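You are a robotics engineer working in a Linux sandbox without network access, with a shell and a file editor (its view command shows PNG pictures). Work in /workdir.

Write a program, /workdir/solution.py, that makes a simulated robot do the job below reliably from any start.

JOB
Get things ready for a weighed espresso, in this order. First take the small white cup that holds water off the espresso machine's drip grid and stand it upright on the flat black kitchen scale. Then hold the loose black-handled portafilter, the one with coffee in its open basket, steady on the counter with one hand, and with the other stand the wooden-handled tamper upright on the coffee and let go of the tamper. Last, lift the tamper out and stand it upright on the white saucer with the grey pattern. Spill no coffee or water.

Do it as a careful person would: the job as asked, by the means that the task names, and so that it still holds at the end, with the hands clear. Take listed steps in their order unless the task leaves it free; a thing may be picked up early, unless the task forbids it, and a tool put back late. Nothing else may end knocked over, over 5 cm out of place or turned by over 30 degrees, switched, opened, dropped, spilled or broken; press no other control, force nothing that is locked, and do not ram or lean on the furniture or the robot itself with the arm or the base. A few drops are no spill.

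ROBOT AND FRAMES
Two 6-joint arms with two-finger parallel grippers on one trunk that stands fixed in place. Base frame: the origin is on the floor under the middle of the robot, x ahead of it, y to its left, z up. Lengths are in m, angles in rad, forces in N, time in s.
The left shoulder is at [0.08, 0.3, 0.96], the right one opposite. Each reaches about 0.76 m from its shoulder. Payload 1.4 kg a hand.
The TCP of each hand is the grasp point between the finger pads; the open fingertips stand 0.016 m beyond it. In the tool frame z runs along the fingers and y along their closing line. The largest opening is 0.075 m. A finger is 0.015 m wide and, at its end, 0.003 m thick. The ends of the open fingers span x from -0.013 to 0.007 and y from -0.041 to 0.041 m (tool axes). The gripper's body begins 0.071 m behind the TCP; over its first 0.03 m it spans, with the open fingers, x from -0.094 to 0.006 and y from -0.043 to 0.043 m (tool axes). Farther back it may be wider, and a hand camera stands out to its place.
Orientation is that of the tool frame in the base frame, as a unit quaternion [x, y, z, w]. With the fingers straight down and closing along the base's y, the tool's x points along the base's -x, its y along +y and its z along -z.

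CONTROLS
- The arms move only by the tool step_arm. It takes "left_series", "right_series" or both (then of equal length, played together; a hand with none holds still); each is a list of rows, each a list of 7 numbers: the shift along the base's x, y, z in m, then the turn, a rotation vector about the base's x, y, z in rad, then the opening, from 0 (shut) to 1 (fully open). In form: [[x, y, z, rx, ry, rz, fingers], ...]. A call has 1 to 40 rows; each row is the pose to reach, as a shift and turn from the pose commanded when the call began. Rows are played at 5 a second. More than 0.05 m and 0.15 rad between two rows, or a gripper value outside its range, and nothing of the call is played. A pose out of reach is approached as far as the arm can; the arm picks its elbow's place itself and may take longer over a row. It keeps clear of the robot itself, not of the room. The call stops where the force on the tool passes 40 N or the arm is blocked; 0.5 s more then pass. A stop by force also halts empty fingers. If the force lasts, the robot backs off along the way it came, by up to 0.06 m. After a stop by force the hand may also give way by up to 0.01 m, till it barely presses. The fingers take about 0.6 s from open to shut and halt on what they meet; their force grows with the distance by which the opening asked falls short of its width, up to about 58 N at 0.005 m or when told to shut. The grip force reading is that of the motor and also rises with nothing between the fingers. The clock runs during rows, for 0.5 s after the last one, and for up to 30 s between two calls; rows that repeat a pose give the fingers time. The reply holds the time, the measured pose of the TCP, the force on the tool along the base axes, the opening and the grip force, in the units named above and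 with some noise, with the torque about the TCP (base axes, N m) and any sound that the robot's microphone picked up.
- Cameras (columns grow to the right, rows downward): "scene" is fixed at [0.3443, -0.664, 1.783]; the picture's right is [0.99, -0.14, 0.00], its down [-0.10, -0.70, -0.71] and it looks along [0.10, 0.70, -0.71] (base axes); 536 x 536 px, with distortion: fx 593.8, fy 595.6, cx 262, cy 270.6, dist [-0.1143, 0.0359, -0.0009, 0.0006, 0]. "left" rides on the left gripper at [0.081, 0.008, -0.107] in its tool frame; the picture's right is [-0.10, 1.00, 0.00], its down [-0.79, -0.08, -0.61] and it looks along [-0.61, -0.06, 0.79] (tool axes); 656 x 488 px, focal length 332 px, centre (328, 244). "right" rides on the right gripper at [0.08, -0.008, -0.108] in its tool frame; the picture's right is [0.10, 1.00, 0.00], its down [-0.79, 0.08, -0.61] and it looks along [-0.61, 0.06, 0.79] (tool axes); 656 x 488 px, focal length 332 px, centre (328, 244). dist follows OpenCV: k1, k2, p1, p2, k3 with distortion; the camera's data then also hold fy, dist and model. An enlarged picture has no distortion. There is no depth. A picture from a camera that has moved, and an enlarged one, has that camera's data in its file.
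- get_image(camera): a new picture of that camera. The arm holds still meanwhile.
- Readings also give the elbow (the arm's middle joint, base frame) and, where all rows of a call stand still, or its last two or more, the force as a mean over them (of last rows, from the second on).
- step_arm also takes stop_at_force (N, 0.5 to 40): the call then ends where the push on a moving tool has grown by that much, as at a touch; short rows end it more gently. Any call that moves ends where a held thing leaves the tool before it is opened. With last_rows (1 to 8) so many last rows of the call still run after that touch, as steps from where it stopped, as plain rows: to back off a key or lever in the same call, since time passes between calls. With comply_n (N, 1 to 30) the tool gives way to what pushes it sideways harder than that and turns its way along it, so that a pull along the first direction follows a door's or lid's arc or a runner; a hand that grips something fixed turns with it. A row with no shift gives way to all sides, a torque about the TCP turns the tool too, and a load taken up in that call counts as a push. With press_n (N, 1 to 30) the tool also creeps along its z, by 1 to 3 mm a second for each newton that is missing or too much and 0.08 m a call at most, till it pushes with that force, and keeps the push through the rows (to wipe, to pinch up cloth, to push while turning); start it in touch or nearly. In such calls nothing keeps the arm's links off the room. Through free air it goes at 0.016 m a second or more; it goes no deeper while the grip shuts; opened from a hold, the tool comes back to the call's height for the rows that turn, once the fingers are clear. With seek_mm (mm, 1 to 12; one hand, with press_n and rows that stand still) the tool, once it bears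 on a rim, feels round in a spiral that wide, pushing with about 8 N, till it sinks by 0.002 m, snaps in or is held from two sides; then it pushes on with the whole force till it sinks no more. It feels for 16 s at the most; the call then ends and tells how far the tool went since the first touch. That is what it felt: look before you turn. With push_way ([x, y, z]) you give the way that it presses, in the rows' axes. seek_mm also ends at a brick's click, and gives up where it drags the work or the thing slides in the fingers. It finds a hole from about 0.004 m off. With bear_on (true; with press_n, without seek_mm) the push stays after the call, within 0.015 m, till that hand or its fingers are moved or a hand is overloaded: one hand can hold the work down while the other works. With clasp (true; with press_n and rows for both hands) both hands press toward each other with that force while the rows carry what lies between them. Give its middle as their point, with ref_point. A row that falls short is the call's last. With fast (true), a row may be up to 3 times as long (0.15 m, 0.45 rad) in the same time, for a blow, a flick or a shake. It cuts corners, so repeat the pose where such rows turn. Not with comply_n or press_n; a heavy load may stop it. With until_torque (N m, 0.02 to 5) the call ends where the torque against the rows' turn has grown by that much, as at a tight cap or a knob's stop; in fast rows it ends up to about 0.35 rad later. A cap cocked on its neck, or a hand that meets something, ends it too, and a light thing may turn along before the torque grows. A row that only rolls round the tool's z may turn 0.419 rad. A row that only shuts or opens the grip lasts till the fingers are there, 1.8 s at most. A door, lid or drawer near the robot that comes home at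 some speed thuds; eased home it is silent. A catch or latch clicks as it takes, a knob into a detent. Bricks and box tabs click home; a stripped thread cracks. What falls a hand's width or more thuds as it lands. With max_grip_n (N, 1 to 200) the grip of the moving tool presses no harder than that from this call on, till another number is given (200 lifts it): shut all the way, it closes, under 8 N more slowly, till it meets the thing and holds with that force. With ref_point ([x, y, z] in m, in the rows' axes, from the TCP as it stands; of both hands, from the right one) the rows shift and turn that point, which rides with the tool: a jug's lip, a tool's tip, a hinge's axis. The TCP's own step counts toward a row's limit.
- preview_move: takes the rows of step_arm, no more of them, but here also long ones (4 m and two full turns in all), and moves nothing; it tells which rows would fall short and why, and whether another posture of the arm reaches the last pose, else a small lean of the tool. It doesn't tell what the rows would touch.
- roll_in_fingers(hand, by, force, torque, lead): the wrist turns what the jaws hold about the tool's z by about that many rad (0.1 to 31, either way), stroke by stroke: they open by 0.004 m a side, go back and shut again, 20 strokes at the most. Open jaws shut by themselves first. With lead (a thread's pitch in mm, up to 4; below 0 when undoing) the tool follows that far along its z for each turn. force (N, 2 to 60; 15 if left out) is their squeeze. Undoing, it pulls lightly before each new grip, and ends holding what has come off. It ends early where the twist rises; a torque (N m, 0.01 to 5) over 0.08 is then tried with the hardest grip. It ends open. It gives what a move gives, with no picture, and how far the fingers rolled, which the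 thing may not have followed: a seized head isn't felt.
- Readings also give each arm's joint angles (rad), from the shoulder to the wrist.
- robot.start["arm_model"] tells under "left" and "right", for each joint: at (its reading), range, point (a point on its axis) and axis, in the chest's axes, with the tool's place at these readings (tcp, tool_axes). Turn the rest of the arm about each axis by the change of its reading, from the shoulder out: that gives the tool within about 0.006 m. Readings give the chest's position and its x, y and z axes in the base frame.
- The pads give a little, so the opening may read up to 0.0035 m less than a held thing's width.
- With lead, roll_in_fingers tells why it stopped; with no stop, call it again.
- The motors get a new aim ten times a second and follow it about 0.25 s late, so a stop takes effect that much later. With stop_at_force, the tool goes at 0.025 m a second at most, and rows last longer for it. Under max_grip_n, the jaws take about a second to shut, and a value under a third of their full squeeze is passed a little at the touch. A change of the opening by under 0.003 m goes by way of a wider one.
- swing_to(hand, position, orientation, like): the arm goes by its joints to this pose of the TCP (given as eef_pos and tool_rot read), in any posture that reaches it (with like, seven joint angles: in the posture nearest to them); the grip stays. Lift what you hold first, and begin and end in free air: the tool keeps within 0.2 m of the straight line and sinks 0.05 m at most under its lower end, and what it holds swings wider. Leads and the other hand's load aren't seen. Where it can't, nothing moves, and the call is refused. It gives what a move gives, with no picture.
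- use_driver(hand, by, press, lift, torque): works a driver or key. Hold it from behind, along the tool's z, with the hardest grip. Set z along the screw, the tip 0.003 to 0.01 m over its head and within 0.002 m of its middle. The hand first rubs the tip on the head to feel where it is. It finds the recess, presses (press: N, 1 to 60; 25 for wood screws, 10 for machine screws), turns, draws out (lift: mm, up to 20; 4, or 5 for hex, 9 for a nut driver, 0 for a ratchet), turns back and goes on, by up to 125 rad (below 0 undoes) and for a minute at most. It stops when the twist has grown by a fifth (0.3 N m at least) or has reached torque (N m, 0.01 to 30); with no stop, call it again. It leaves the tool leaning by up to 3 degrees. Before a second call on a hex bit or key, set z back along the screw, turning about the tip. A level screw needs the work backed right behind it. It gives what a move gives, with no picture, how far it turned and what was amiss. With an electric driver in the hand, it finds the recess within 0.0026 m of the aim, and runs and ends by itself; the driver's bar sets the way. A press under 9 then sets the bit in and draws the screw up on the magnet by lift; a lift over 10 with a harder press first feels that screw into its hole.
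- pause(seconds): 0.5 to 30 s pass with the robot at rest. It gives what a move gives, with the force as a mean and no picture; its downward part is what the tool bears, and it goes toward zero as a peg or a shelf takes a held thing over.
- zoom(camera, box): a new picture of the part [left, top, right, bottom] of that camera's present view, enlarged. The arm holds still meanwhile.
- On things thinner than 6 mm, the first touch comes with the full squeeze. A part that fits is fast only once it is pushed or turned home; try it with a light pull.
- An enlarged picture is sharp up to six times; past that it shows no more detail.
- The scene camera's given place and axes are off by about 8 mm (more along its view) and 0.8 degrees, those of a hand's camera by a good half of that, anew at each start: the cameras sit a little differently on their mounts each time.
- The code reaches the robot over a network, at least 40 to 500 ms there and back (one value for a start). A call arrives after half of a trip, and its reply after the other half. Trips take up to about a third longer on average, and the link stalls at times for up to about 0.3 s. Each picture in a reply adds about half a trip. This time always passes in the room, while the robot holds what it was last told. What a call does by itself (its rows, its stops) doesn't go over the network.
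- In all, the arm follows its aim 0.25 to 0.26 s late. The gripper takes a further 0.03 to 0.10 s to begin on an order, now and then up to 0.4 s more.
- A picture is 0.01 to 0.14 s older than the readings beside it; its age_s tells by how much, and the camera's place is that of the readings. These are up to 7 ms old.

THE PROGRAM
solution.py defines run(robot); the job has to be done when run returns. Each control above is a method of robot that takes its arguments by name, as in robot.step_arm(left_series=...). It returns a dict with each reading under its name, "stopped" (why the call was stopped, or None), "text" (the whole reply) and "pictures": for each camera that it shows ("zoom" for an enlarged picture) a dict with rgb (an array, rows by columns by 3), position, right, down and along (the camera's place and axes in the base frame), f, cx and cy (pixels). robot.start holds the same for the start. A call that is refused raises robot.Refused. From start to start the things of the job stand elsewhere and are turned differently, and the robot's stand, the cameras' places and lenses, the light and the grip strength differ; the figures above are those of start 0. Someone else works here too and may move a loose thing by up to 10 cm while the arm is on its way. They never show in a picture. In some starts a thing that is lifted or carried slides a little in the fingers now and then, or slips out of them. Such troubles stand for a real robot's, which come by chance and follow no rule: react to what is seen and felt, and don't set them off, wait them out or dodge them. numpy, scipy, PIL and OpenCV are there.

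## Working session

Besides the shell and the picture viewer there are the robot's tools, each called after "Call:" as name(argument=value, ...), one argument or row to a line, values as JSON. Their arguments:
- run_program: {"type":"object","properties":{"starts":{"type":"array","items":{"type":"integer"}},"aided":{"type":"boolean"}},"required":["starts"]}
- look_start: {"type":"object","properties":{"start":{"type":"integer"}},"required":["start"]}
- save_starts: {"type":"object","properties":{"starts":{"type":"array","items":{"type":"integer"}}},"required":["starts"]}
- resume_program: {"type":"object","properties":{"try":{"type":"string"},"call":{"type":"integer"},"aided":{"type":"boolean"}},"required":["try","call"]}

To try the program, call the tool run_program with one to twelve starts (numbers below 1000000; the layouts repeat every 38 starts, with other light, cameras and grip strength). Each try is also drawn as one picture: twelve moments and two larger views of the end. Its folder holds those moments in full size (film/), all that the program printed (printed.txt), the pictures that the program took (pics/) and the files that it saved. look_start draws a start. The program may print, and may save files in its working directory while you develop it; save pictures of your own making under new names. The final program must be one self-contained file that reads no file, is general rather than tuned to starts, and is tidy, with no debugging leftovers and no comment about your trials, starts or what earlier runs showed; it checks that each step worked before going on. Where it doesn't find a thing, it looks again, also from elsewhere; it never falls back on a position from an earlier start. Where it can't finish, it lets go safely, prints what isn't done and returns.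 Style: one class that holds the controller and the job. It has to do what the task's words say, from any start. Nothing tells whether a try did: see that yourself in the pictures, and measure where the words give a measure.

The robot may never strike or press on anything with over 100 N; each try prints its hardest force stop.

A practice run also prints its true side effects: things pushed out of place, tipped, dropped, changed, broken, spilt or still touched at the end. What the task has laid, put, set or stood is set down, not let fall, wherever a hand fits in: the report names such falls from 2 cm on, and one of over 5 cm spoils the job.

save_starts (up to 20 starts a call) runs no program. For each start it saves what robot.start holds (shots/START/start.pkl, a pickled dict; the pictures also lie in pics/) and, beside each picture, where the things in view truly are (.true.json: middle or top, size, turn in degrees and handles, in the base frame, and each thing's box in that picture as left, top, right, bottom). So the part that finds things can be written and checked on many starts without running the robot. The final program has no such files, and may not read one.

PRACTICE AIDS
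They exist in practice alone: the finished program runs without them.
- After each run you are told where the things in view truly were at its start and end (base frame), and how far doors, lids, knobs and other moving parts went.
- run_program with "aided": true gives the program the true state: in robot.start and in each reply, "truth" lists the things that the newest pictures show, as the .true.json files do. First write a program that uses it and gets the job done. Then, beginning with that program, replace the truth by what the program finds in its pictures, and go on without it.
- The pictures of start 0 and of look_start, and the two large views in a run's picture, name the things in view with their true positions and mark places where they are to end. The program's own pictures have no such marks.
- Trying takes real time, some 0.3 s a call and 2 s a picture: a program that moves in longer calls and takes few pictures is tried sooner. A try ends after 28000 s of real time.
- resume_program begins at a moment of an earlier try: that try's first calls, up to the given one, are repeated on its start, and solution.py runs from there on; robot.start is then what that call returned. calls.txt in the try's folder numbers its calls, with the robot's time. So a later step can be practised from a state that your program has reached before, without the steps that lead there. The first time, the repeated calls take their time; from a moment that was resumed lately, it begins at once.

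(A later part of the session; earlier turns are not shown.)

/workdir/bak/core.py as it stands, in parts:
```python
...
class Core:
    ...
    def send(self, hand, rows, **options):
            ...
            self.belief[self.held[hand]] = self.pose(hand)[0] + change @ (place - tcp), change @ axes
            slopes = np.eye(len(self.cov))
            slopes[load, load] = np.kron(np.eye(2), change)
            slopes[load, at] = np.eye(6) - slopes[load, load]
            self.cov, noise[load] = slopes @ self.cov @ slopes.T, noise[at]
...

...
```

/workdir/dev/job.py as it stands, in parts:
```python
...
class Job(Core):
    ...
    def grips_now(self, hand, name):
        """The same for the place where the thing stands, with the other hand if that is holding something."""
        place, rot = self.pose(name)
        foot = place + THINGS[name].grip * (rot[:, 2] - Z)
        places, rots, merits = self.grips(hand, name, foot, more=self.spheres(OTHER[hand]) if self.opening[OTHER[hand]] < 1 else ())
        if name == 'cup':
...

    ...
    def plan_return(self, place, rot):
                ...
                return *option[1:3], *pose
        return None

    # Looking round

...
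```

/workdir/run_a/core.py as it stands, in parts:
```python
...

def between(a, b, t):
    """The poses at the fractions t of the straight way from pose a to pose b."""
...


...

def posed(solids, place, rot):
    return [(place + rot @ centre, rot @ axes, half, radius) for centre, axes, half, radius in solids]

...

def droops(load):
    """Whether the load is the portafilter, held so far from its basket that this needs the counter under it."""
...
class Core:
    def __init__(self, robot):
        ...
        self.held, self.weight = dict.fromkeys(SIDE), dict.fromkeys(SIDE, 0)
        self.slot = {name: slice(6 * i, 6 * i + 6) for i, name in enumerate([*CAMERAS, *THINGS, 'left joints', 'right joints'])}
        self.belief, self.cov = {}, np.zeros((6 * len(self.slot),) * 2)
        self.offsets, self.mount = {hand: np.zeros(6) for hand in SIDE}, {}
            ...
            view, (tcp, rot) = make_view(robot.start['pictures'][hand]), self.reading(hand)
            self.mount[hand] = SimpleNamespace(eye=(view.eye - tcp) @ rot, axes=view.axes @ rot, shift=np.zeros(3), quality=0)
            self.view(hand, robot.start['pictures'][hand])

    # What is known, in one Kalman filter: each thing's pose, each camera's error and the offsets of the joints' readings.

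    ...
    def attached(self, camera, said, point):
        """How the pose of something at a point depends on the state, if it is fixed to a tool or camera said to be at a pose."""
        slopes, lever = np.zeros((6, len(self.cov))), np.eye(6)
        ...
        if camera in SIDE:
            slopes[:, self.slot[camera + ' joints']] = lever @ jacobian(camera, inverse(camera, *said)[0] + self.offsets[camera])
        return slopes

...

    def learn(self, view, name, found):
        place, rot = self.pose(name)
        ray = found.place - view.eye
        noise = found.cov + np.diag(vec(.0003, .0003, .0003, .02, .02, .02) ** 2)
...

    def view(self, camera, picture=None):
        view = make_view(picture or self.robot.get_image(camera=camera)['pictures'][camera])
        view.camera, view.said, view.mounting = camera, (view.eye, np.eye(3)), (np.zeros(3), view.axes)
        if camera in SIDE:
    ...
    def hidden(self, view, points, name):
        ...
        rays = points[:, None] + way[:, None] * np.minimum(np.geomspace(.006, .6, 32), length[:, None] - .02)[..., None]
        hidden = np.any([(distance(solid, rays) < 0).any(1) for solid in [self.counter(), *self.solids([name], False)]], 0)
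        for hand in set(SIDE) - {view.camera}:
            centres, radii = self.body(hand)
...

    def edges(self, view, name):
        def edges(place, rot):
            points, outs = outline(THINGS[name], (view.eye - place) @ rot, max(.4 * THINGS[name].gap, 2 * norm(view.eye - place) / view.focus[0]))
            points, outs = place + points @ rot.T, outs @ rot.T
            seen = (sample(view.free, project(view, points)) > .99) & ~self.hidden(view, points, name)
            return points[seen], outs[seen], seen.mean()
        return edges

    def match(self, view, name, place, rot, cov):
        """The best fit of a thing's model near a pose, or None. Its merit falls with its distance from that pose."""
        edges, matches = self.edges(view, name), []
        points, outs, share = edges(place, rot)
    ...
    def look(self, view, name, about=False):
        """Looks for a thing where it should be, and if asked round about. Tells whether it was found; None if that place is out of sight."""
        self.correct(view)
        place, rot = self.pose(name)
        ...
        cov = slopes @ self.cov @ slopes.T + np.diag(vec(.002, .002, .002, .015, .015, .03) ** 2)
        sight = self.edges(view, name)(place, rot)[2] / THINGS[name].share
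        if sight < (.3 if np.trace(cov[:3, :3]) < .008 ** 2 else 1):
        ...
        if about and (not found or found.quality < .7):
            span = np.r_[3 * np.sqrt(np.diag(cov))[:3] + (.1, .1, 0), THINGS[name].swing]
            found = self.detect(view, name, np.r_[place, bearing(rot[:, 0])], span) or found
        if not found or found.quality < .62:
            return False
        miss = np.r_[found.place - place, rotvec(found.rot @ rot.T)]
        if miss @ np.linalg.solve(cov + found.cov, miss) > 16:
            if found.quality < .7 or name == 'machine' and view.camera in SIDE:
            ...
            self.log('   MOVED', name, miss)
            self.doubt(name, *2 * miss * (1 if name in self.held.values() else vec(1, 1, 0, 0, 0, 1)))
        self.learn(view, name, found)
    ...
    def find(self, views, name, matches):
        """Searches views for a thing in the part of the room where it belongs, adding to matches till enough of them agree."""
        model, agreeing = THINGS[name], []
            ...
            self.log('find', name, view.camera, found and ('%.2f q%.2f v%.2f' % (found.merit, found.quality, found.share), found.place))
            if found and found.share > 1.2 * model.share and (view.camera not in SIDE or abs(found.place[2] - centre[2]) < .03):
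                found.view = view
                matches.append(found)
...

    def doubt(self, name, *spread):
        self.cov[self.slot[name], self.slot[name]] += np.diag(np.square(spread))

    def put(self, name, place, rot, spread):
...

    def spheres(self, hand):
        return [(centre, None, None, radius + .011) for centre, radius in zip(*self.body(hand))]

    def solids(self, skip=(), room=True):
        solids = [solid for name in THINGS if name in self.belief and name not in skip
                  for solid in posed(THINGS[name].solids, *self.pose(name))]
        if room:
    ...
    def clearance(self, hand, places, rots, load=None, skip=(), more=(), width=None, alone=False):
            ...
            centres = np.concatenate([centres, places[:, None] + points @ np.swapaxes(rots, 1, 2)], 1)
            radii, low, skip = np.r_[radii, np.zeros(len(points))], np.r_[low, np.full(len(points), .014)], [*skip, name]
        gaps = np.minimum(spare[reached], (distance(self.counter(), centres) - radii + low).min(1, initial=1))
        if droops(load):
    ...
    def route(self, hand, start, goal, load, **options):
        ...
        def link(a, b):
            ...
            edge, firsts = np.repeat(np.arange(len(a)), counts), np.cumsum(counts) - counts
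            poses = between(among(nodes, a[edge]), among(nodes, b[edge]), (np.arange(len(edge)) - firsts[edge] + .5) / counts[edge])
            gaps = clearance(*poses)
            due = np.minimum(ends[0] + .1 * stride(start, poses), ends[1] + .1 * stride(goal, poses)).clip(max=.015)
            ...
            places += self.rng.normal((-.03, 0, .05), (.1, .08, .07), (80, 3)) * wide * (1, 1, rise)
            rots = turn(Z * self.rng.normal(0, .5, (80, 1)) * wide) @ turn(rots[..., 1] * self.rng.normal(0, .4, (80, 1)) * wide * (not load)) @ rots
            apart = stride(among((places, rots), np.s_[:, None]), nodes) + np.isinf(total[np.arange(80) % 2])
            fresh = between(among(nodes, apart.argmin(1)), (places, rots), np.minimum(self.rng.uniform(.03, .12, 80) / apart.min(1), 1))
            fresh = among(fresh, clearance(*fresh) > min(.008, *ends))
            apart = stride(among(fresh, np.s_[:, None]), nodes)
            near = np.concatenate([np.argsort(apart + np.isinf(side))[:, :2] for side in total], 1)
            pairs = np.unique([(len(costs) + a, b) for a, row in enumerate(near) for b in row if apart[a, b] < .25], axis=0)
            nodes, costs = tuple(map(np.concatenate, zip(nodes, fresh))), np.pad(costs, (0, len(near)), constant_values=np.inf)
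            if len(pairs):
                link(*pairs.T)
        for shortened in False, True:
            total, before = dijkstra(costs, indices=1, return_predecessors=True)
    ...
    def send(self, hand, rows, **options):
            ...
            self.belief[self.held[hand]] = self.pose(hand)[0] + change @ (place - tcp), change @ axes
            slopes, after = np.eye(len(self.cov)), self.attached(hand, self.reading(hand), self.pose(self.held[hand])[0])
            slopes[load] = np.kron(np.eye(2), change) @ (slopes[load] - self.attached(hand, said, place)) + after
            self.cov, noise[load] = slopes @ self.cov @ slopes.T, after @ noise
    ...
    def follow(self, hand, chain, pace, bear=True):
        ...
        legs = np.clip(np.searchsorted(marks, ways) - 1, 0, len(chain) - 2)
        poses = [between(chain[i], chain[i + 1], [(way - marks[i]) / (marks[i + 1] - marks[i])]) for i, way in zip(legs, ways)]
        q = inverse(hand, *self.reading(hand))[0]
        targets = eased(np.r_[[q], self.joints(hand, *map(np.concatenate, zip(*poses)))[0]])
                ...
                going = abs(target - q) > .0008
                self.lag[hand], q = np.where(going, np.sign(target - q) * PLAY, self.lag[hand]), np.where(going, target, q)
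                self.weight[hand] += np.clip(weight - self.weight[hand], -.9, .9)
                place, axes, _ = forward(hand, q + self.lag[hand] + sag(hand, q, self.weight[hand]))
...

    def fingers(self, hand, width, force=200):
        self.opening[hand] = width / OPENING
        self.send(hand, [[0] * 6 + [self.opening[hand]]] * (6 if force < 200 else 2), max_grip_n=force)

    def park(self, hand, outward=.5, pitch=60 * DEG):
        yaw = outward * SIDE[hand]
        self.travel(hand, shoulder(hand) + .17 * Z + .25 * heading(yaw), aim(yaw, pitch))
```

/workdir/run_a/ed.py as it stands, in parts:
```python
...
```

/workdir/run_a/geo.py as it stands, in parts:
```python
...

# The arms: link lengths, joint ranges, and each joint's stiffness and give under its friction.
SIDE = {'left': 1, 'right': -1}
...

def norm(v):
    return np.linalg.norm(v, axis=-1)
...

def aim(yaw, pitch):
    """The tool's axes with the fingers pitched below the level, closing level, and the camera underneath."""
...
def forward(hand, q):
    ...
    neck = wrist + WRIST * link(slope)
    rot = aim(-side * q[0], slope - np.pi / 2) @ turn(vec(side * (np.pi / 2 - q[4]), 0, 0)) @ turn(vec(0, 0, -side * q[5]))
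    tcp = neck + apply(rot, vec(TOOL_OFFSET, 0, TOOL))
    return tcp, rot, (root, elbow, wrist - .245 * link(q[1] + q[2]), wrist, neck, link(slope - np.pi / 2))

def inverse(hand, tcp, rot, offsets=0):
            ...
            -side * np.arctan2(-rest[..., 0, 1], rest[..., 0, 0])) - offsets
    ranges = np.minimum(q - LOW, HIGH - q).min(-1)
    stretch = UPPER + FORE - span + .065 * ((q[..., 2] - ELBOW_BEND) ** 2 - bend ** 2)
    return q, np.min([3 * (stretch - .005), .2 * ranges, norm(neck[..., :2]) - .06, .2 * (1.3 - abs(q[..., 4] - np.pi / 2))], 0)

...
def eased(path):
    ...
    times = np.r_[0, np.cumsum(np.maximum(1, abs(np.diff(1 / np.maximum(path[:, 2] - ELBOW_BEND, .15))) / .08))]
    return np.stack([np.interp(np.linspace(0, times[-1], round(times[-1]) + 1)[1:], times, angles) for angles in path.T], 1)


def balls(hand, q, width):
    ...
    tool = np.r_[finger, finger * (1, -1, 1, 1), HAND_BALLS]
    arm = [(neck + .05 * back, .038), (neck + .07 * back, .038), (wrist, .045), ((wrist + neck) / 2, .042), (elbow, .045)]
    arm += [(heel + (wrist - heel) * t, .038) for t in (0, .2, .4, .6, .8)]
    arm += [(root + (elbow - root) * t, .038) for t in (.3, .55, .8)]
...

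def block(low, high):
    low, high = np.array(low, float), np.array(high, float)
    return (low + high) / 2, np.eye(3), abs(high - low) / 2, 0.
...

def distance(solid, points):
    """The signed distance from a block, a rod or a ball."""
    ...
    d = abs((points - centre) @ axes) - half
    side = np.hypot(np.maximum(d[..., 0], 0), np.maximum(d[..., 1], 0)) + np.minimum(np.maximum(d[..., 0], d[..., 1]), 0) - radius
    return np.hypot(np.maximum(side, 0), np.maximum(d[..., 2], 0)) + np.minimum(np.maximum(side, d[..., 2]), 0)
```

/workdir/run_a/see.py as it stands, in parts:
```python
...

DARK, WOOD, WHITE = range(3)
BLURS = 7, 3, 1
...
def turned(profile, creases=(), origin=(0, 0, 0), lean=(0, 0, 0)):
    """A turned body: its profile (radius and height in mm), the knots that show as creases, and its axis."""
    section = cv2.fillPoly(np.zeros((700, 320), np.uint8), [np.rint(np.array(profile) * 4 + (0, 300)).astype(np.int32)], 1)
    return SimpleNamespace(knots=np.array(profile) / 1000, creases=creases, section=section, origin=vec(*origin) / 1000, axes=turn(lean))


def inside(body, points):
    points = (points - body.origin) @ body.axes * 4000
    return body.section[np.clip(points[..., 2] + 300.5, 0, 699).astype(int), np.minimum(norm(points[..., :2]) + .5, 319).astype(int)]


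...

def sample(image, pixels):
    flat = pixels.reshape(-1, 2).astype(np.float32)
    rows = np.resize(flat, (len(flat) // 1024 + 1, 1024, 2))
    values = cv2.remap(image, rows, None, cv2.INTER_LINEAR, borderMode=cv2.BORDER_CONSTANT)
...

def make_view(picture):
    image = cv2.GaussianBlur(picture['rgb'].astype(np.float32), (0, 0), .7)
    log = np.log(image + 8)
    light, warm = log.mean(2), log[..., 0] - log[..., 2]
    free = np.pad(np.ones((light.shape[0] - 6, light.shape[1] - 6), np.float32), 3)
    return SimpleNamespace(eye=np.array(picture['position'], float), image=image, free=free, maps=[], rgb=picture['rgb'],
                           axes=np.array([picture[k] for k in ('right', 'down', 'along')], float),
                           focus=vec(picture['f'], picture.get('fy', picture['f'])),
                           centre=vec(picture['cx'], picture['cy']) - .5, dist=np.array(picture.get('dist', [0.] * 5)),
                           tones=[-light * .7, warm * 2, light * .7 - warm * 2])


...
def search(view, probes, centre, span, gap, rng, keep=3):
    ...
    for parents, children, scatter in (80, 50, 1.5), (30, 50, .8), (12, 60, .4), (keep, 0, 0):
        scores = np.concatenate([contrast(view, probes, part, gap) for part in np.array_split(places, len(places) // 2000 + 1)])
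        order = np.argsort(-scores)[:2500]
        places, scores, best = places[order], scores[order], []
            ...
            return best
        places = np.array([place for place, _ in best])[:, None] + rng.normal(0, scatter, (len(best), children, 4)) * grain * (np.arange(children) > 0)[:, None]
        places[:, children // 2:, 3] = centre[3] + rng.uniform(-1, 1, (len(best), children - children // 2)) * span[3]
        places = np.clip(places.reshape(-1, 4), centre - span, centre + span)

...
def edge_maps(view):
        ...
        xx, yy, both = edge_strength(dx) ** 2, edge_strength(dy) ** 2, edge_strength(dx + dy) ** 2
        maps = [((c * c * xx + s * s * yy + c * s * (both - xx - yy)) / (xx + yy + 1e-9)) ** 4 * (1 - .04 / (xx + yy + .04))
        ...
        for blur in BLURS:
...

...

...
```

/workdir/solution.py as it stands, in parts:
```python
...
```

```bash
cd /workdir; mkdir -p /tmp/old && cp dev/*.py /tmp/old/; cat > /tmp/reg.py <<'E'
"Regression: the same numbers from two versions of the modules."
import sys,io,contextlib,hashlib; sys.path.insert(0,sys.argv[1])
from mock import *
from job import *
def h(b): return hashlib.md5(np.round(np.concatenate([np.r_[p,r.ravel()] for k,(p,r) in sorted(b.belief.items())]),5).tobytes()).hexdigest()[:8]
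class R:
    def __init__(s,n): s.start=pickle.load(open(f'/workdir/shots/{n}/start.pkl','rb'))
class J(Job):
    def log(s,*a): pass
for n in 3,14:
    r=R(n); b=J(r); V=[b.view(c,r.start['pictures'][c]) for c in CAMERAS]
    o=[b.locate(V,name,[]) for name in THINGS if name!=TOPPLED]; o.append(round(b.orient(V,'portafilter'),4)); o.append(b.topple(V,[])); o.append(b.look(V[0],'scale',True))
    print(n,o,h(b),flush=True)
for n in 5,14:
    b=mocked(Job,n)
    with contextlib.redirect_stdout(io.StringIO()): b.work()
    print(n,b.robot.n,b.robot.rows,h(b),flush=True)
E
(OMP_NUM_THREADS=1 python /tmp/reg.py /tmp/old > /tmp/reg_old.txt 2>&1 &)
python - <<'E'
import sys; sys.path.insert(0,'dev')
from ed import sub
G='dev/geo.py'
sub(G,"""    rot = aim(-side * q[0], slope - np.pi / 2) @ turn(vec(side * (np.pi / 2 - q[4]), 0, 0)) @ turn(vec(0, 0, -side * q[5]))
""","""    rot = aim(-side * q[0], slope - np.pi / 2) @ turn(vec(side * (np.pi / 2 - q[4]), 0, 0))
    rot = rot @ turn(vec(0, 0, -side * q[5]))
""")
sub(G,"""    ranges = np.minimum(q - LOW, HIGH - q).min(-1)
""","""    ranges = np.minimum(np.minimum(q - LOW, HIGH - q).min(-1), 1.3 - abs(q[..., 4] - np.pi / 2))
""")
sub(G,"norm(neck[..., :2]) - .06, .2 * (1.3 - abs(q[..., 4] - np.pi / 2))], 0)","norm(neck[..., :2]) - .06], 0)")
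sub(G,"""    return np.stack([np.interp(np.linspace(0, times[-1], round(times[-1]) + 1)[1:], times, angles) for angles in path.T], 1)
""","""    ticks = np.linspace(0, times[-1], round(times[-1]) + 1)[1:]
    return np.stack([np.interp(ticks, times, angles) for angles in path.T], 1)
""")
sub(G,"""    arm = [(neck + .05 * back, .038), (neck + .07 * back, .038), (wrist, .045), ((wrist + neck) / 2, .042), (elbow, .045)]
""","""    arm = [(neck + t * back, .038) for t in (.05, .07)] + [(wrist, .045), ((wrist + neck) / 2, .042), (elbow, .045)]
""")
sub(G,"""    side = np.hypot(np.maximum(d[..., 0], 0), np.maximum(d[..., 1], 0)) + np.minimum(np.maximum(d[..., 0], d[..., 1]), 0) - radius
    return np.hypot(np.maximum(side, 0), np.maximum(d[..., 2], 0)) + np.minimum(np.maximum(side, d[..., 2]), 0)
""","""    return from_corner(from_corner(d[..., 0], d[..., 1]) - radius, d[..., 2])
""")
sub(G,"""def distance(solid, points):""","""def from_corner(a, b):
    return np.hypot(np.maximum(a, 0), np.maximum(b, 0)) + np.minimum(np.maximum(a, b), 0)


def distance(solid, points):""")
sub(G,"""def block(low, high):
""","""# Solids, each as its centre, its axes, its half sizes and a radius

def block(low, high):
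""")
# regroup: general geometry first, then the arms
s=open(G).read()
consts=s[s.index('# The arms: link'):s.index('def norm(v)')]
general=s[s.index('def norm(v)'):s.index('def aim(')]
arms=s[s.index('def aim('):s.index('# Solids, each')]
solids=s[s.index('# Solids, each'):]
c=open('dev/core.py').read()
poses=c[c.index('def between('):c.index('def posed(')]; posed=c[c.index('def posed('):c.index('def droops(')]
c=c.replace(poses,'').replace(posed,''); open('dev/core.py','w').write(c)
open(G,'w').write(s[:s.index('# The arms: link')]+'\n# Vectors and poses; a pose is a place and a matrix of axes, and most functions take arrays of them\n\n'+general+poses+solids+'\n\n'+posed+consts+arms.rstrip('\n')+'\n')

S='dev/see.py'
sub(S,"DARK, WOOD, WHITE = range(3)","# Models of things, and laying them on pictures\n\nDARK, WOOD, WHITE = range(3)")
sub(S,"""    section = cv2.fillPoly(np.zeros((700, 320), np.uint8), [np.rint(np.array(profile) * 4 + (0, 300)).astype(np.int32)], 1)
    return SimpleNamespace(knots=np.array(profile) / 1000, creases=creases, section=section, origin=vec(*origin) / 1000, axes=turn(lean))
""","""    corners = np.rint(np.array(profile) * 4 + (0, 300)).astype(np.int32)
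    return SimpleNamespace(knots=np.array(profile) / 1000, creases=creases, origin=vec(*origin) / 1000, axes=turn(lean),
                           section=cv2.fillPoly(np.zeros((700, 320), np.uint8), [corners], 1))
""")
sub(S,"""    return body.section[np.clip(points[..., 2] + 300.5, 0, 699).astype(int), np.minimum(norm(points[..., :2]) + .5, 319).astype(int)]
""","""    height, radius = np.clip(points[..., 2] + 300.5, 0, 699), np.minimum(norm(points[..., :2]) + .5, 319)
    return body.section[height.astype(int), radius.astype(int)]
""")
sub(S,"""def sample(image, pixels):
""","""def sample(image, pixels):
    \"\"\"The picture's values at an array of places between its pixels.\"\"\"
""")
sub(S,"""def make_view(picture):
""","""def make_view(picture):
    \"\"\"A picture with its camera, the mask of what is free to be seen, and how dark, wooden and white it is.\"\"\"
""")
sub(S,"""    return SimpleNamespace(eye=np.array(picture['position'], float), image=image, free=free, maps=[], rgb=picture['rgb'],
                           axes=np.array([picture[k] for k in ('right', 'down', 'along')], float),
                           focus=vec(picture['f'], picture.get('fy', picture['f'])),
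                           centre=vec(picture['cx'], picture['cy']) - .5, dist=np.array(picture.get('dist', [0.] * 5)),
""","""    return SimpleNamespace(eye=np.array(picture['position'], float), image=image, free=free, maps=[],
                           rgb=picture['rgb'],
                           axes=np.array([picture[k] for k in ('right', 'down', 'along')], float),
                           focus=vec(picture['f'], picture.get('fy', picture['f'])),
                           centre=vec(picture['cx'], picture['cy']) - .5, dist=np.array(picture.get('dist', [0.] * 5)),
""")
sub(S,"""        scores = np.concatenate([contrast(view, probes, part, gap) for part in np.array_split(places, len(places) // 2000 + 1)])
""","""        parts = np.array_split(places, len(places) // 2000 + 1)
        scores = np.concatenate([contrast(view, probes, part, gap) for part in parts])
""")
sub(S,"""        places = np.array([place for place, _ in best])[:, None] + rng.normal(0, scatter, (len(best), children, 4)) * grain * (np.arange(children) > 0)[:, None]
        places[:, children // 2:, 3] = centre[3] + rng.uniform(-1, 1, (len(best), children - children // 2)) * span[3]
""","""        steps = rng.normal(0, scatter, (len(best), children, 4)) * grain * (np.arange(children) > 0)[:, None]
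        places = np.array([place for place, _ in best])[:, None] + steps
        places[:, children // 2:, 3] = centre[3] + rng.uniform(-1, 1, (len(best), children - children // 2)) * span[3]
""")
sub(S,"""        maps = [((c * c * xx + s * s * yy + c * s * (both - xx - yy)) / (xx + yy + 1e-9)) ** 4 * (1 - .04 / (xx + yy + .04))
""","""        clarity = 1 - .04 / (xx + yy + .04)
        maps = [((c * c * xx + s * s * yy + c * s * (both - xx - yy)) / (xx + yy + 1e-9)) ** 4 * clarity
""")
sub(S,"""            view.maps.append(np.where(view.free > 0, [layer - .4 * cv2.blur(layer, (41, 41)) for layer in wide], np.float32(.25)))
""","""            wide = [layer - .4 * cv2.blur(layer, (41, 41)) for layer in wide]
            view.maps.append(np.where(view.free > 0, wide, np.float32(.25)))
""")
sub(S,"The pixels of edge points, their normals, their weights, and how a small shift and turn moves them along those.","The pixels of edge points, their normals, their weights, and how a small shift and turn moves them across.")
sub(S,"The best few shifts and turns about a centre, as likely as cov tells, that lay edge points on the picture's edges.","The best few shifts and turns about a centre, within about cov, that lay edge points on the picture's edges.")
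sub(S,"""            trials = (np.array(best)[:, None] + rng.multivariate_normal(np.zeros(6), near, (len(best), 30)) * (np.arange(30) > 0)[:, None]).reshape(-1, 6)
""","""            steps = rng.multivariate_normal(np.zeros(6), near, (len(best), 30)) * (np.arange(30) > 0)[:, None]
            trials = (np.array(best)[:, None] + steps).reshape(-1, 6)
""")
sub(S,"""        for last in False, True:
""","""        for _ in range(2):
""")
sub(S,'''    """Lays a model exactly on the edges near it. edges(place, rot) gives its points, their outward directions and the share in sight."""
''','''    """Lays a model exactly on the edges near it. Its quality is the share of its points that come to lie on one.

    edges(place, rot) gives these points, their outward directions and the share of them that is in sight."""
''')
sub(S,"""        colour = sum(sample(view.image, line + k * across[:, None, ::-1] * (1, -1)) for k in (-2.4, -1.2, 0, 1.2, 2.4)) / 5
        strength = edge_strength((colour[:, :-2] - colour[:, 2:]) / (12 + .1 * colour[:, 1:-1].mean(-1, keepdims=True)))
""","""        along = across[:, None, ::-1] * (1, -1)
        colour = sum(sample(view.image, line + k * along) for k in (-2.4, -1.2, 0, 1.2, 2.4)) / 5
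        strength = edge_strength((colour[:, :-2] - colour[:, 2:]) / (12 + .1 * colour[:, 1:-1].mean(-1, keepdims=True)))
""")
sub(S,"""        rows, at = np.arange(len(points)), (np.sqrt(strength[:, 1:-1]) * peaks * np.exp(-np.arange(-3, 4) ** 2 / 12)).argmax(1)
""","""        rows = np.arange(len(points))
        at = (np.sqrt(strength[:, 1:-1]) * peaks * np.exp(-np.arange(-3, 4) ** 2 / 12)).argmax(1)
""")

C='dev/core.py'
sub(C,"""        self.slot = {name: slice(6 * i, 6 * i + 6) for i, name in enumerate([*CAMERAS, *THINGS, 'left joints', 'right joints'])}
""","""        self.trail = []  # the poses from which the portafilter has been taken
        self.origin = None  # the tool's pose at the last grip
        names = [*CAMERAS, *THINGS, 'left joints', 'right joints']
        self.slot = {name: slice(6 * i, 6 * i + 6) for i, name in enumerate(names)}
""")
sub(C,"""            self.mount[hand] = SimpleNamespace(eye=(view.eye - tcp) @ rot, axes=view.axes @ rot, shift=np.zeros(3), quality=0)
""","""            eye, axes = (view.eye - tcp) @ rot, view.axes @ rot
            self.mount[hand] = SimpleNamespace(eye=eye, axes=axes, shift=np.zeros(3), quality=0)
""")
sub(C,"# What is known, in one Kalman filter: each thing's pose, each camera's error and the offsets of the joints' readings.","# What is known, in one Kalman filter: each thing's pose, each camera's error and each joint reading's offset")
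sub(C,"How the pose of something at a point depends on the state, if it is fixed to a tool or camera said to be at a pose.","How a pose at a point depends on the state, if it is fixed to a tool or camera said to be at a pose.")
sub(C,"""            slopes[:, self.slot[camera + ' joints']] = lever @ jacobian(camera, inverse(camera, *said)[0] + self.offsets[camera])
""","""            q = inverse(camera, *said)[0] + self.offsets[camera]
            slopes[:, self.slot[camera + ' joints']] = lever @ jacobian(camera, q)
""")
sub(C,"""    def learn(self, view, name, found):
""","""    def learn(self, view, name, found):
        \"\"\"Takes in the pose at which a view shows a thing.\"\"\"
""")
sub(C,"""    def view(self, camera, picture=None):
""","""    def view(self, camera, picture=None):
        \"\"\"A camera's present view, from where it is believed to be and with its own hand masked out.\"\"\"
""")
sub(C,"""        hidden = np.any([(distance(solid, rays) < 0).any(1) for solid in [self.counter(), *self.solids([name], False)]], 0)
""","""        solids = [self.counter(), *self.solids([name], False)]
        hidden = np.any([(distance(solid, rays) < 0).any(1) for solid in solids], 0)
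""")
sub(C,"""    def edges(self, view, name):
        def edges(place, rot):
            points, outs = outline(THINGS[name], (view.eye - place) @ rot, max(.4 * THINGS[name].gap, 2 * norm(view.eye - place) / view.focus[0]))
            points, outs = place + points @ rot.T, outs @ rot.T
            seen = (sample(view.free, project(view, points)) > .99) & ~self.hidden(view, points, name)
            return points[seen], outs[seen], seen.mean()
        return edges
""","""    def edges(self, view, name, place, rot):
        \"\"\"The points of a thing's edges that a view would show, their outward directions and their share of all.\"\"\"
        step = max(.4 * THINGS[name].gap, 2 * norm(view.eye - place) / view.focus[0])
        points, outs = outline(THINGS[name], (view.eye - place) @ rot, step)
        points, outs = place + points @ rot.T, outs @ rot.T
        seen = (sample(view.free, project(view, points)) > .99) & ~self.hidden(view, points, name)
        return points[seen], outs[seen], seen.mean()
""")
sub(C,"edges, matches = self.edges(view, name), []","edges, matches = partial(self.edges, view, name), []")
sub(C,"self.edges(view, name)(place, rot)[2]","self.edges(view, name, place, rot)[2]")
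sub(C,'''        """Looks for a thing where it should be, and if asked round about. Tells whether it was found; None if that place is out of sight."""
''','''        """Looks for a thing where it should be, and if asked round about. Tells whether it was found."""
''')
sub(C,"""            return None
        found = self.match(view, name, place, rot, cov * 1.5)""","""            return False
        found = self.match(view, name, place, rot, cov * 1.5)""")
sub(C,"""                return None
            loose = vec(.008, .008, .008, .15, .15, .15) if name in self.held.values() else vec(.01, .01, .003, .02, .02, THINGS[name].twist * 2)
""","""                return False
            loose = vec(.008, .008, .008, .15, .15, .15) if held else vec(.01, .01, .003, .02, .02, model.twist * 2)
""")
sub(C,"""        place, rot = self.pose(name)
        slopes = self.sensitivity(view, name)
        cov =""","""        model, (place, rot), held = THINGS[name], self.pose(name), name in self.held.values()
        slopes = self.sensitivity(view, name)
        cov =""")
sub(C,"[2] / THINGS[name].share","[2] / model.share"); sub(C,"(.1, .1, 0), THINGS[name].swing]","(.1, .1, 0), model.swing]"); sub(C,"(1 if name in self.held.values() else vec","(1 if held else vec")
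sub(C,"Searches views for a thing in the part of the room where it belongs, adding to matches till enough of them agree.","Searches views for a thing in the part of the room where it belongs, adding to matches till enough agree.")
sub(C,"""            if found and found.share > 1.2 * model.share and (view.camera not in SIDE or abs(found.place[2] - centre[2]) < .03):
""","""            level = found and (view.camera not in SIDE or abs(found.place[2] - centre[2]) < .03)
            if level and found.share > 1.2 * model.share:
""")
sub(C,"""    def doubt(self, name, *spread):
""","""    def doubt(self, name, *spread):
        \"\"\"Makes an estimate less certain, by three shifts and three turns.\"\"\"
""")
sub(C,"""    def spheres(self, hand):
""","""    def spheres(self, hand):
        \"\"\"An arm as solids, with a margin.\"\"\"
""")
sub(C,"""    def solids(self, skip=(), room=True):
""","""    def solids(self, skip=(), room=True):
        \"\"\"The solids of the known things and, if asked, of the robot's trunk and the rest of the room.\"\"\"
""")
sub(C,"""            radii, low, skip = np.r_[radii, np.zeros(len(points))], np.r_[low, np.full(len(points), .014)], [*skip, name]
""","""            radii, low = np.r_[radii, np.zeros(len(points))], np.r_[low, np.full(len(points), .014)]
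            skip = [*skip, name]
""")
sub(C,"""            poses = between(among(nodes, a[edge]), among(nodes, b[edge]), (np.arange(len(edge)) - firsts[edge] + .5) / counts[edge])
""","""            fractions = (np.arange(len(edge)) - firsts[edge] + .5) / counts[edge]
            poses = between(among(nodes, a[edge]), among(nodes, b[edge]), fractions)
""")
sub(C,"""            rots = turn(Z * self.rng.normal(0, .5, (80, 1)) * wide) @ turn(rots[..., 1] * self.rng.normal(0, .4, (80, 1)) * wide * (not load)) @ rots
""","""            yaws, pitches = self.rng.normal(0, .5, (80, 1)) * wide, self.rng.normal(0, .4, (80, 1)) * wide * (not load)
            rots = turn(Z * yaws) @ turn(rots[..., 1] * pitches) @ rots
""")
sub(C,"""            fresh = between(among(nodes, apart.argmin(1)), (places, rots), np.minimum(self.rng.uniform(.03, .12, 80) / apart.min(1), 1))
""","""            parts = np.minimum(self.rng.uniform(.03, .12, 80) / apart.min(1), 1)
            fresh = between(among(nodes, apart.argmin(1)), (places, rots), parts)
""")
sub(C,"""            pairs = np.unique([(len(costs) + a, b) for a, row in enumerate(near) for b in row if apart[a, b] < .25], axis=0)
            nodes, costs = tuple(map(np.concatenate, zip(nodes, fresh))), np.pad(costs, (0, len(near)), constant_values=np.inf)
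            if len(pairs):
                link(*pairs.T)
""","""            pairs = [(len(costs) + a, b) for a, row in enumerate(near) for b in row if apart[a, b] < .25]
            nodes = tuple(map(np.concatenate, zip(nodes, fresh)))
            costs = np.pad(costs, (0, len(near)), constant_values=np.inf)
            if pairs:
                link(*np.unique(pairs, axis=0).T)
""")
sub(C,"""            slopes, after = np.eye(len(self.cov)), self.attached(hand, self.reading(hand), self.pose(self.held[hand])[0])
""","""            slopes = np.eye(len(self.cov))
            after = self.attached(hand, self.reading(hand), self.pose(self.held[hand])[0])
""")
sub(C,"""        poses = [between(chain[i], chain[i + 1], [(way - marks[i]) / (marks[i + 1] - marks[i])]) for i, way in zip(legs, ways)]
""","""        fractions = (ways - marks[legs]) / np.diff(marks)[legs]
        poses = [between(chain[i], chain[i + 1], [fraction]) for i, fraction in zip(legs, fractions)]
""")
sub(C,"""                self.lag[hand], q = np.where(going, np.sign(target - q) * PLAY, self.lag[hand]), np.where(going, target, q)
""","""                self.lag[hand] = np.where(going, np.sign(target - q) * PLAY, self.lag[hand])
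                q = np.where(going, target, q)
""")
sub(C,"""    def fingers(self, hand, width, force=200):
""","""    def fingers(self, hand, width, force=200):
        \"\"\"Opens or shuts a hand; a gentle grip takes longer.\"\"\"
""")
sub(C,"""    def park(self, hand, outward=.5, pitch=60 * DEG):
""","""    def park(self, hand, outward=.5, pitch=60 * DEG):
        \"\"\"Draws a hand up and back, clear of the counter and looking at it.\"\"\"
""")
E
awk 'length>120 && !/self\.(log|show|note)\(/ {print FILENAME":"FNR": "$0}' dev/geo.py dev/see.py dev/core.py; grep -n "is None\|is not None" dev/job.py dev/core.py | cut -c1-140
```

```text
dev/see.py:243:                            dbg=(pixels + across * (slopes @ step)[:, None], good, offsets - slopes @ step, points, across))
dev/job.py:96:            return jointly(starts[hand], end).max() - (0 if spot is None else .006 + .02 * norm(spot - here) + .1 * (spot[2] -
dev/job.py:469:            if spot is None:
dev/job.py:537:            if spot is None:
dev/job.py:542:        if plan.shift or spot is not None:
dev/core.py:297:        centres, radii = balls(hand, inverse(hand, places, rots)[0], self.width(hand) if width is None else width)
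dev/core.py:310:            size = solid[3] + (0 if solid[2] is None else norm(solid[2]))
dev/core.py:429:        goal = place, self.pose(hand)[1] if rot is None else rot
```

```bash
cd /workdir; ls; wc -l dev/*.py; cat build.py; awk 'length>120{c[FILENAME]++} END{for(f in c) print f, c[f]}' dev/*.py
```

```text
bak
build.py
dev
mont.py
pics
run_a
runs
shots
solution.py
start0
tab.py
   454 dev/core.py
    87 dev/debug.py
     4 dev/ed.py
   196 dev/geo.py
   650 dev/job.py
    31 dev/kin.py
    56 dev/lib.py
     8 dev/main_aided.py
    47 dev/mock.py
    17 dev/offline.py
    14 dev/ortho.py
    11 dev/rec.py
   243 dev/see.py
    65 dev/things.py
    10 dev/truth.py
   121 dev/vis.py
  2014 total
"Assembles the single-file program from the development modules."
import re, sys
src = {n: open(f'/workdir/dev/{n}.py').read() for n in ('geo', 'see', 'things', 'core', 'job')}
def body(s): return re.sub(r'^(from \S+ import .*|import .*)\n', '', s, flags=re.M).strip('\n') + '\n'
src = {n: body(s) for n, s in src.items()}
core_top, core_class = src['core'].split('class Core:\n')
job_top, job_class = src['job'].split('class Job(Core):\n')
HEAD = '''"""Gets things ready for a weighed espresso.

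The cup goes from the drip grid onto the scale. One hand then holds the portafilter while the other stands the tamper on
the coffee and lets go, and last the tamper goes onto the saucer. Things are found by laying edge models on the pictures.
"""
from contextlib import suppress
from functools import partial
from itertools import combinations, product
from types import SimpleNamespace

import cv2
import numpy as np
from scipy.sparse.csgraph import dijkstra
from scipy.spatial.transform import Rotation

'''
text = (HEAD + src['geo'] + '\n\n' + src['see'] + '\n\n' + src['things'] + '\n' + core_top.split('class Trouble')[0].rstrip('\n') + '\n\n\n' + job_top.rstrip('\n')
        + '\n\n\nclass Trouble' + core_top.split('class Trouble')[1] + 'class Barista:\n    """The controller and the job."""\n\n' + core_class + job_class
        + '\n\ndef run(robot):\n    Barista(robot).work()\n')
text = re.sub(r'    def note\(self, \*a\):\n        pass\n\n', '', text)
text = re.sub(r'^ *self\.(log|show|note)\(.*\n', '', text, flags=re.M)
text = re.sub(r',\n *dbg=.*\n', ')\n', text).replace(" rgb=picture['rgb'],", '')
compile(text, 'solution.py', 'exec')
open(sys.argv[1], 'w').write(text)
print(len(text.splitlines()), 'lines,', sum(len(l) > 130 for l in text.splitlines()), 'long')
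dev/mock.py 12
dev/core.py 1
dev/vis.py 12
dev/things.py 17
dev/job.py 45
dev/see.py 1
dev/ortho.py 2
dev/truth.py 1
dev/offline.py 3
dev/lib.py 3
dev/debug.py 17
dev/rec.py 2
```

```bash
cd /workdir; cat dev/things.py
```

```text
from see import *

COUNTER, COUNTER_FRONT = .905, -.47
NONE = np.zeros((0, 8))
TOPPLED = 'toppled tamper'


def post(tone, *knots):
    return bar(tone, *[(0, 0, z, r) for r, z in knots])


def thing(**facts):
    """A model: solids to keep clear of, probes for its colours, bodies and lines for its edges, and how it is gripped."""
    return SimpleNamespace(**{'height': 0, 'bodies': (), 'lines': NONE, 'handle': NONE, 'gap': .005, 'swing': 0, 'twist': .04, 'share': .4, 'credit': 0, 'slack': 0, 'witnesses': 1,
                              'haunt': (-.3, -.05, .18, .5), 'rest': (.001, .005, .005), **facts})


CUP = [(0, 0), (14, 0), (14.9, 4), (18.8, 8), (24.2, 15), (27.4, 24), (30, 35), (31.3, 51), (30.5, 52.9), (28.3, 52.3), (27, 30), (15, 8), (0, 6)]
EAR = bar(WHITE, *[(x, 0, z, 4.4) for x, z in [(30, 19.3), (34, 20.7), (38, 22.8), (41, 25.2), (43.5, 28.3), (45.5, 31.5), (46.8, 35),
                                               (47.4, 39.5), (46, 43.4), (43, 45.7), (38.5, 46.2), (33.5, 45)]])
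TAMPER = [(0, 0), (28.5, 0), (28.5, 5.5), (12.5, 17), (12, 20), (10.3, 30), (11.2, 40), (12.5, 48.3), (14.9, 55.5), (18.9, 62),
          (20.8, 67), (20.9, 72), (20.3, 77), (17.1, 81.6), (12.7, 83.8), (8, 85.4), (0, 86)]
BASKET = [(0, -32.5), (23.8, -31.5), (29.6, -25.4), (33.8, -18.2), (33.8, -3.5), (35, -1.2), (33.7, 0), (31.4, 0), (28.9, -.5), (28.9, -12), (0, -12)]
HANDLE = [(0, -62.4), (10, -62.4), (13.3, 21.6), (15.7, 24.2), (15.6, 55.2), (12.5, 59.2), (0, 60.2)]
STEM = bar(DARK, (60, 0, -28.6, 10.6), (170, 0, -53.8, 15.6))
HEAD = [(0, -60), (43, -60), (43, 15), (53, 15), (53, 65), (51, 67), (0, 67)]
LEVER = [(0, -28.5), (6.2, -28.5), (10, 20), (7, 24), (0, 25)]
SAUCER = hoop(WHITE, (0, 0, 15.5), 59.5, count=120)
SCALE = hoop(DARK, (0, 0, 16), 20, (90, 65), 120)
TRAY = bar(DARK, *[(-83, y, 101, 0) for y in range(-120, 541, 110)])[1::2]

# The machine's frame: on the counter under the group head that holds the locked portafilter.
MACHINE = [block((-.085, -.23, 0), (.12, .545, .095)), block((.09, -.23, 0), (.5, .545, .45)),
           rod((0, 0, .235), (-.171, .03, .197), .016), rod((-.036, -.19, .282), (-.053, -.195, .125), .006), rod((0, .165, .195), (.02, .165, .35), .01),
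           rod((0, 0, .17), (0, 0, .25), .04), rod((0, 0, .245), (0, 0, .405), .055), rod((0, .322, .245), (0, .322, .405), .055),
           rod((0, 0, .405), (-.092, .049, .415), .012), rod((0, .322, .405), (-.092, .371, .415), .012)]
ROOM = [(c, a, h + (.008 * (r == 0), .008 * (r == 0), .008 * (r > 0)), r + .008 * (r > 0)) for c, a, h, r in MACHINE] + [
    block((-.195, -.01, 0), (-.05, .13, .018)), block((-.185, -.01, 0), (-.08, .07, .034)),
    block((-.235, -.9, 0), (.3, -.45, .115)), block((-.48, .62, 0), (.1, 1, .04))]
THINGS = {
    'machine': thing(solids=MACHINE, lines=TRAY, gap=.008, swing=.06, twist=.02, share=.1, credit=.15, haunt=(.8, -.15, .12, .7), rest=(.002, .003, .003),
                     bodies=[turned(HANDLE, (), (-110.8, 19.5, 210.5), 102.8 * DEG * heading(260 * DEG))]
                     + [turned(HEAD, (3,), (0, y, 325)) for y in (0, 322)]
                     + [turned(LEVER, (), (-68.9, y + 36.6, 412), 85 * DEG * heading(242 * DEG)) for y in (0, 322)],
                     probes=np.concatenate([bar(DARK, (-52, 9, 224, 10), (-165, 29, 198, 15)), TRAY[::3]]
                                           + [bar(WOOD, (-45, y + 24, 410, 6.5), (-88, y + 47, 414, 10)) for y in (0, 322)]
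                                           + [hoop(DARK, (0, y, 366), 56, count=12) for y in (0, 322)])),
    'scale': thing(solids=[block((-.11, -.085, 0), (.11, .085, .018))], lines=SCALE, probes=SCALE, gap=.01, swing=.5, haunt=(-.3, .1, .15, .45)),
    'saucer': thing(solids=[rod((0, 0, 0), (0, 0, .016), .06)], lines=SAUCER, probes=SAUCER[::3]),
    'tamper': thing(solids=[rod((0, 0, 0), (0, 0, .012), .0285), rod((0, 0, 0), (0, 0, .086), .021)], bodies=[turned(TAMPER, (2,))],
                    probes=np.r_[post(WOOD, (11, 22), (11.5, 44), (20, 66), (20.5, 79)), hoop(WOOD, (0, 0, 75), 20, count=8)],
                    grip=.07, seat=vec(-.004, 0, -.002), width=(.033, .046), weight=3.6, force=200, lift=(0, .035)),
    TOPPLED: thing(solids=[rod((.07, 0, .029), (.058, 0, .028), .0285), rod((.07, 0, .029), (-.016, 0, .019), .021)],
                   bodies=[turned(TAMPER, (2,), (69.5, 0, 28.9), -96.7 * DEG * Y)],
                   probes=np.r_[bar(WOOD, (48, 0, 26, 11), (26, 0, 24, 11.5), (4, 0, 21, 20), (-9, 0, 20, 20)),
                                hoop(WOOD, (2, 0, 21), 18, count=12)[3:10]],
                   swing=np.pi, twist=.1, witnesses=2, rest=(.003, .01, .04), width=(.033, .046), force=12),
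    'portafilter': thing(solids=[rod((0, 0, -.068), (0, 0, 0), .04), rod((.04, 0, -.024), (.178, 0, -.055), .016)],
                         bodies=[turned(BASKET, (8,)), turned(HANDLE, (), (117, 0, -41.8), 102.8 * DEG * Y)],
                         handle=STEM, probes=np.r_[hoop(DARK, (0, 0, 0), 28), STEM],
                         height=.068, share=.25, credit=.12, swing=np.pi, rest=(.003, .01, .04), seat=vec(-.002, 0, .003), width=(.015, .032), weight=4.5, force=200, lift=(0, .011)),
    'cup': thing(solids=[rod((0, 0, 0), (0, 0, .053), .032), rod((.042, 0, .02), (.042, 0, .052), .01)], bodies=[turned(CUP)], lines=EAR, handle=EAR,
                 probes=np.r_[EAR, post(WHITE, (26, 20), (30, 35), (31, 51)), hoop(WHITE, (0, 0, 52), 31, count=12)],
                 height=.1, haunt=(-.015, .2, .05, .26), witnesses=2, gap=.004, swing=np.pi, twist=.25, grip=.032, seat=vec(-.001, 0, .002), slack=.005, width=(.05, .066), weight=1.5, force=30, lift=(.015, .018)),
}
```

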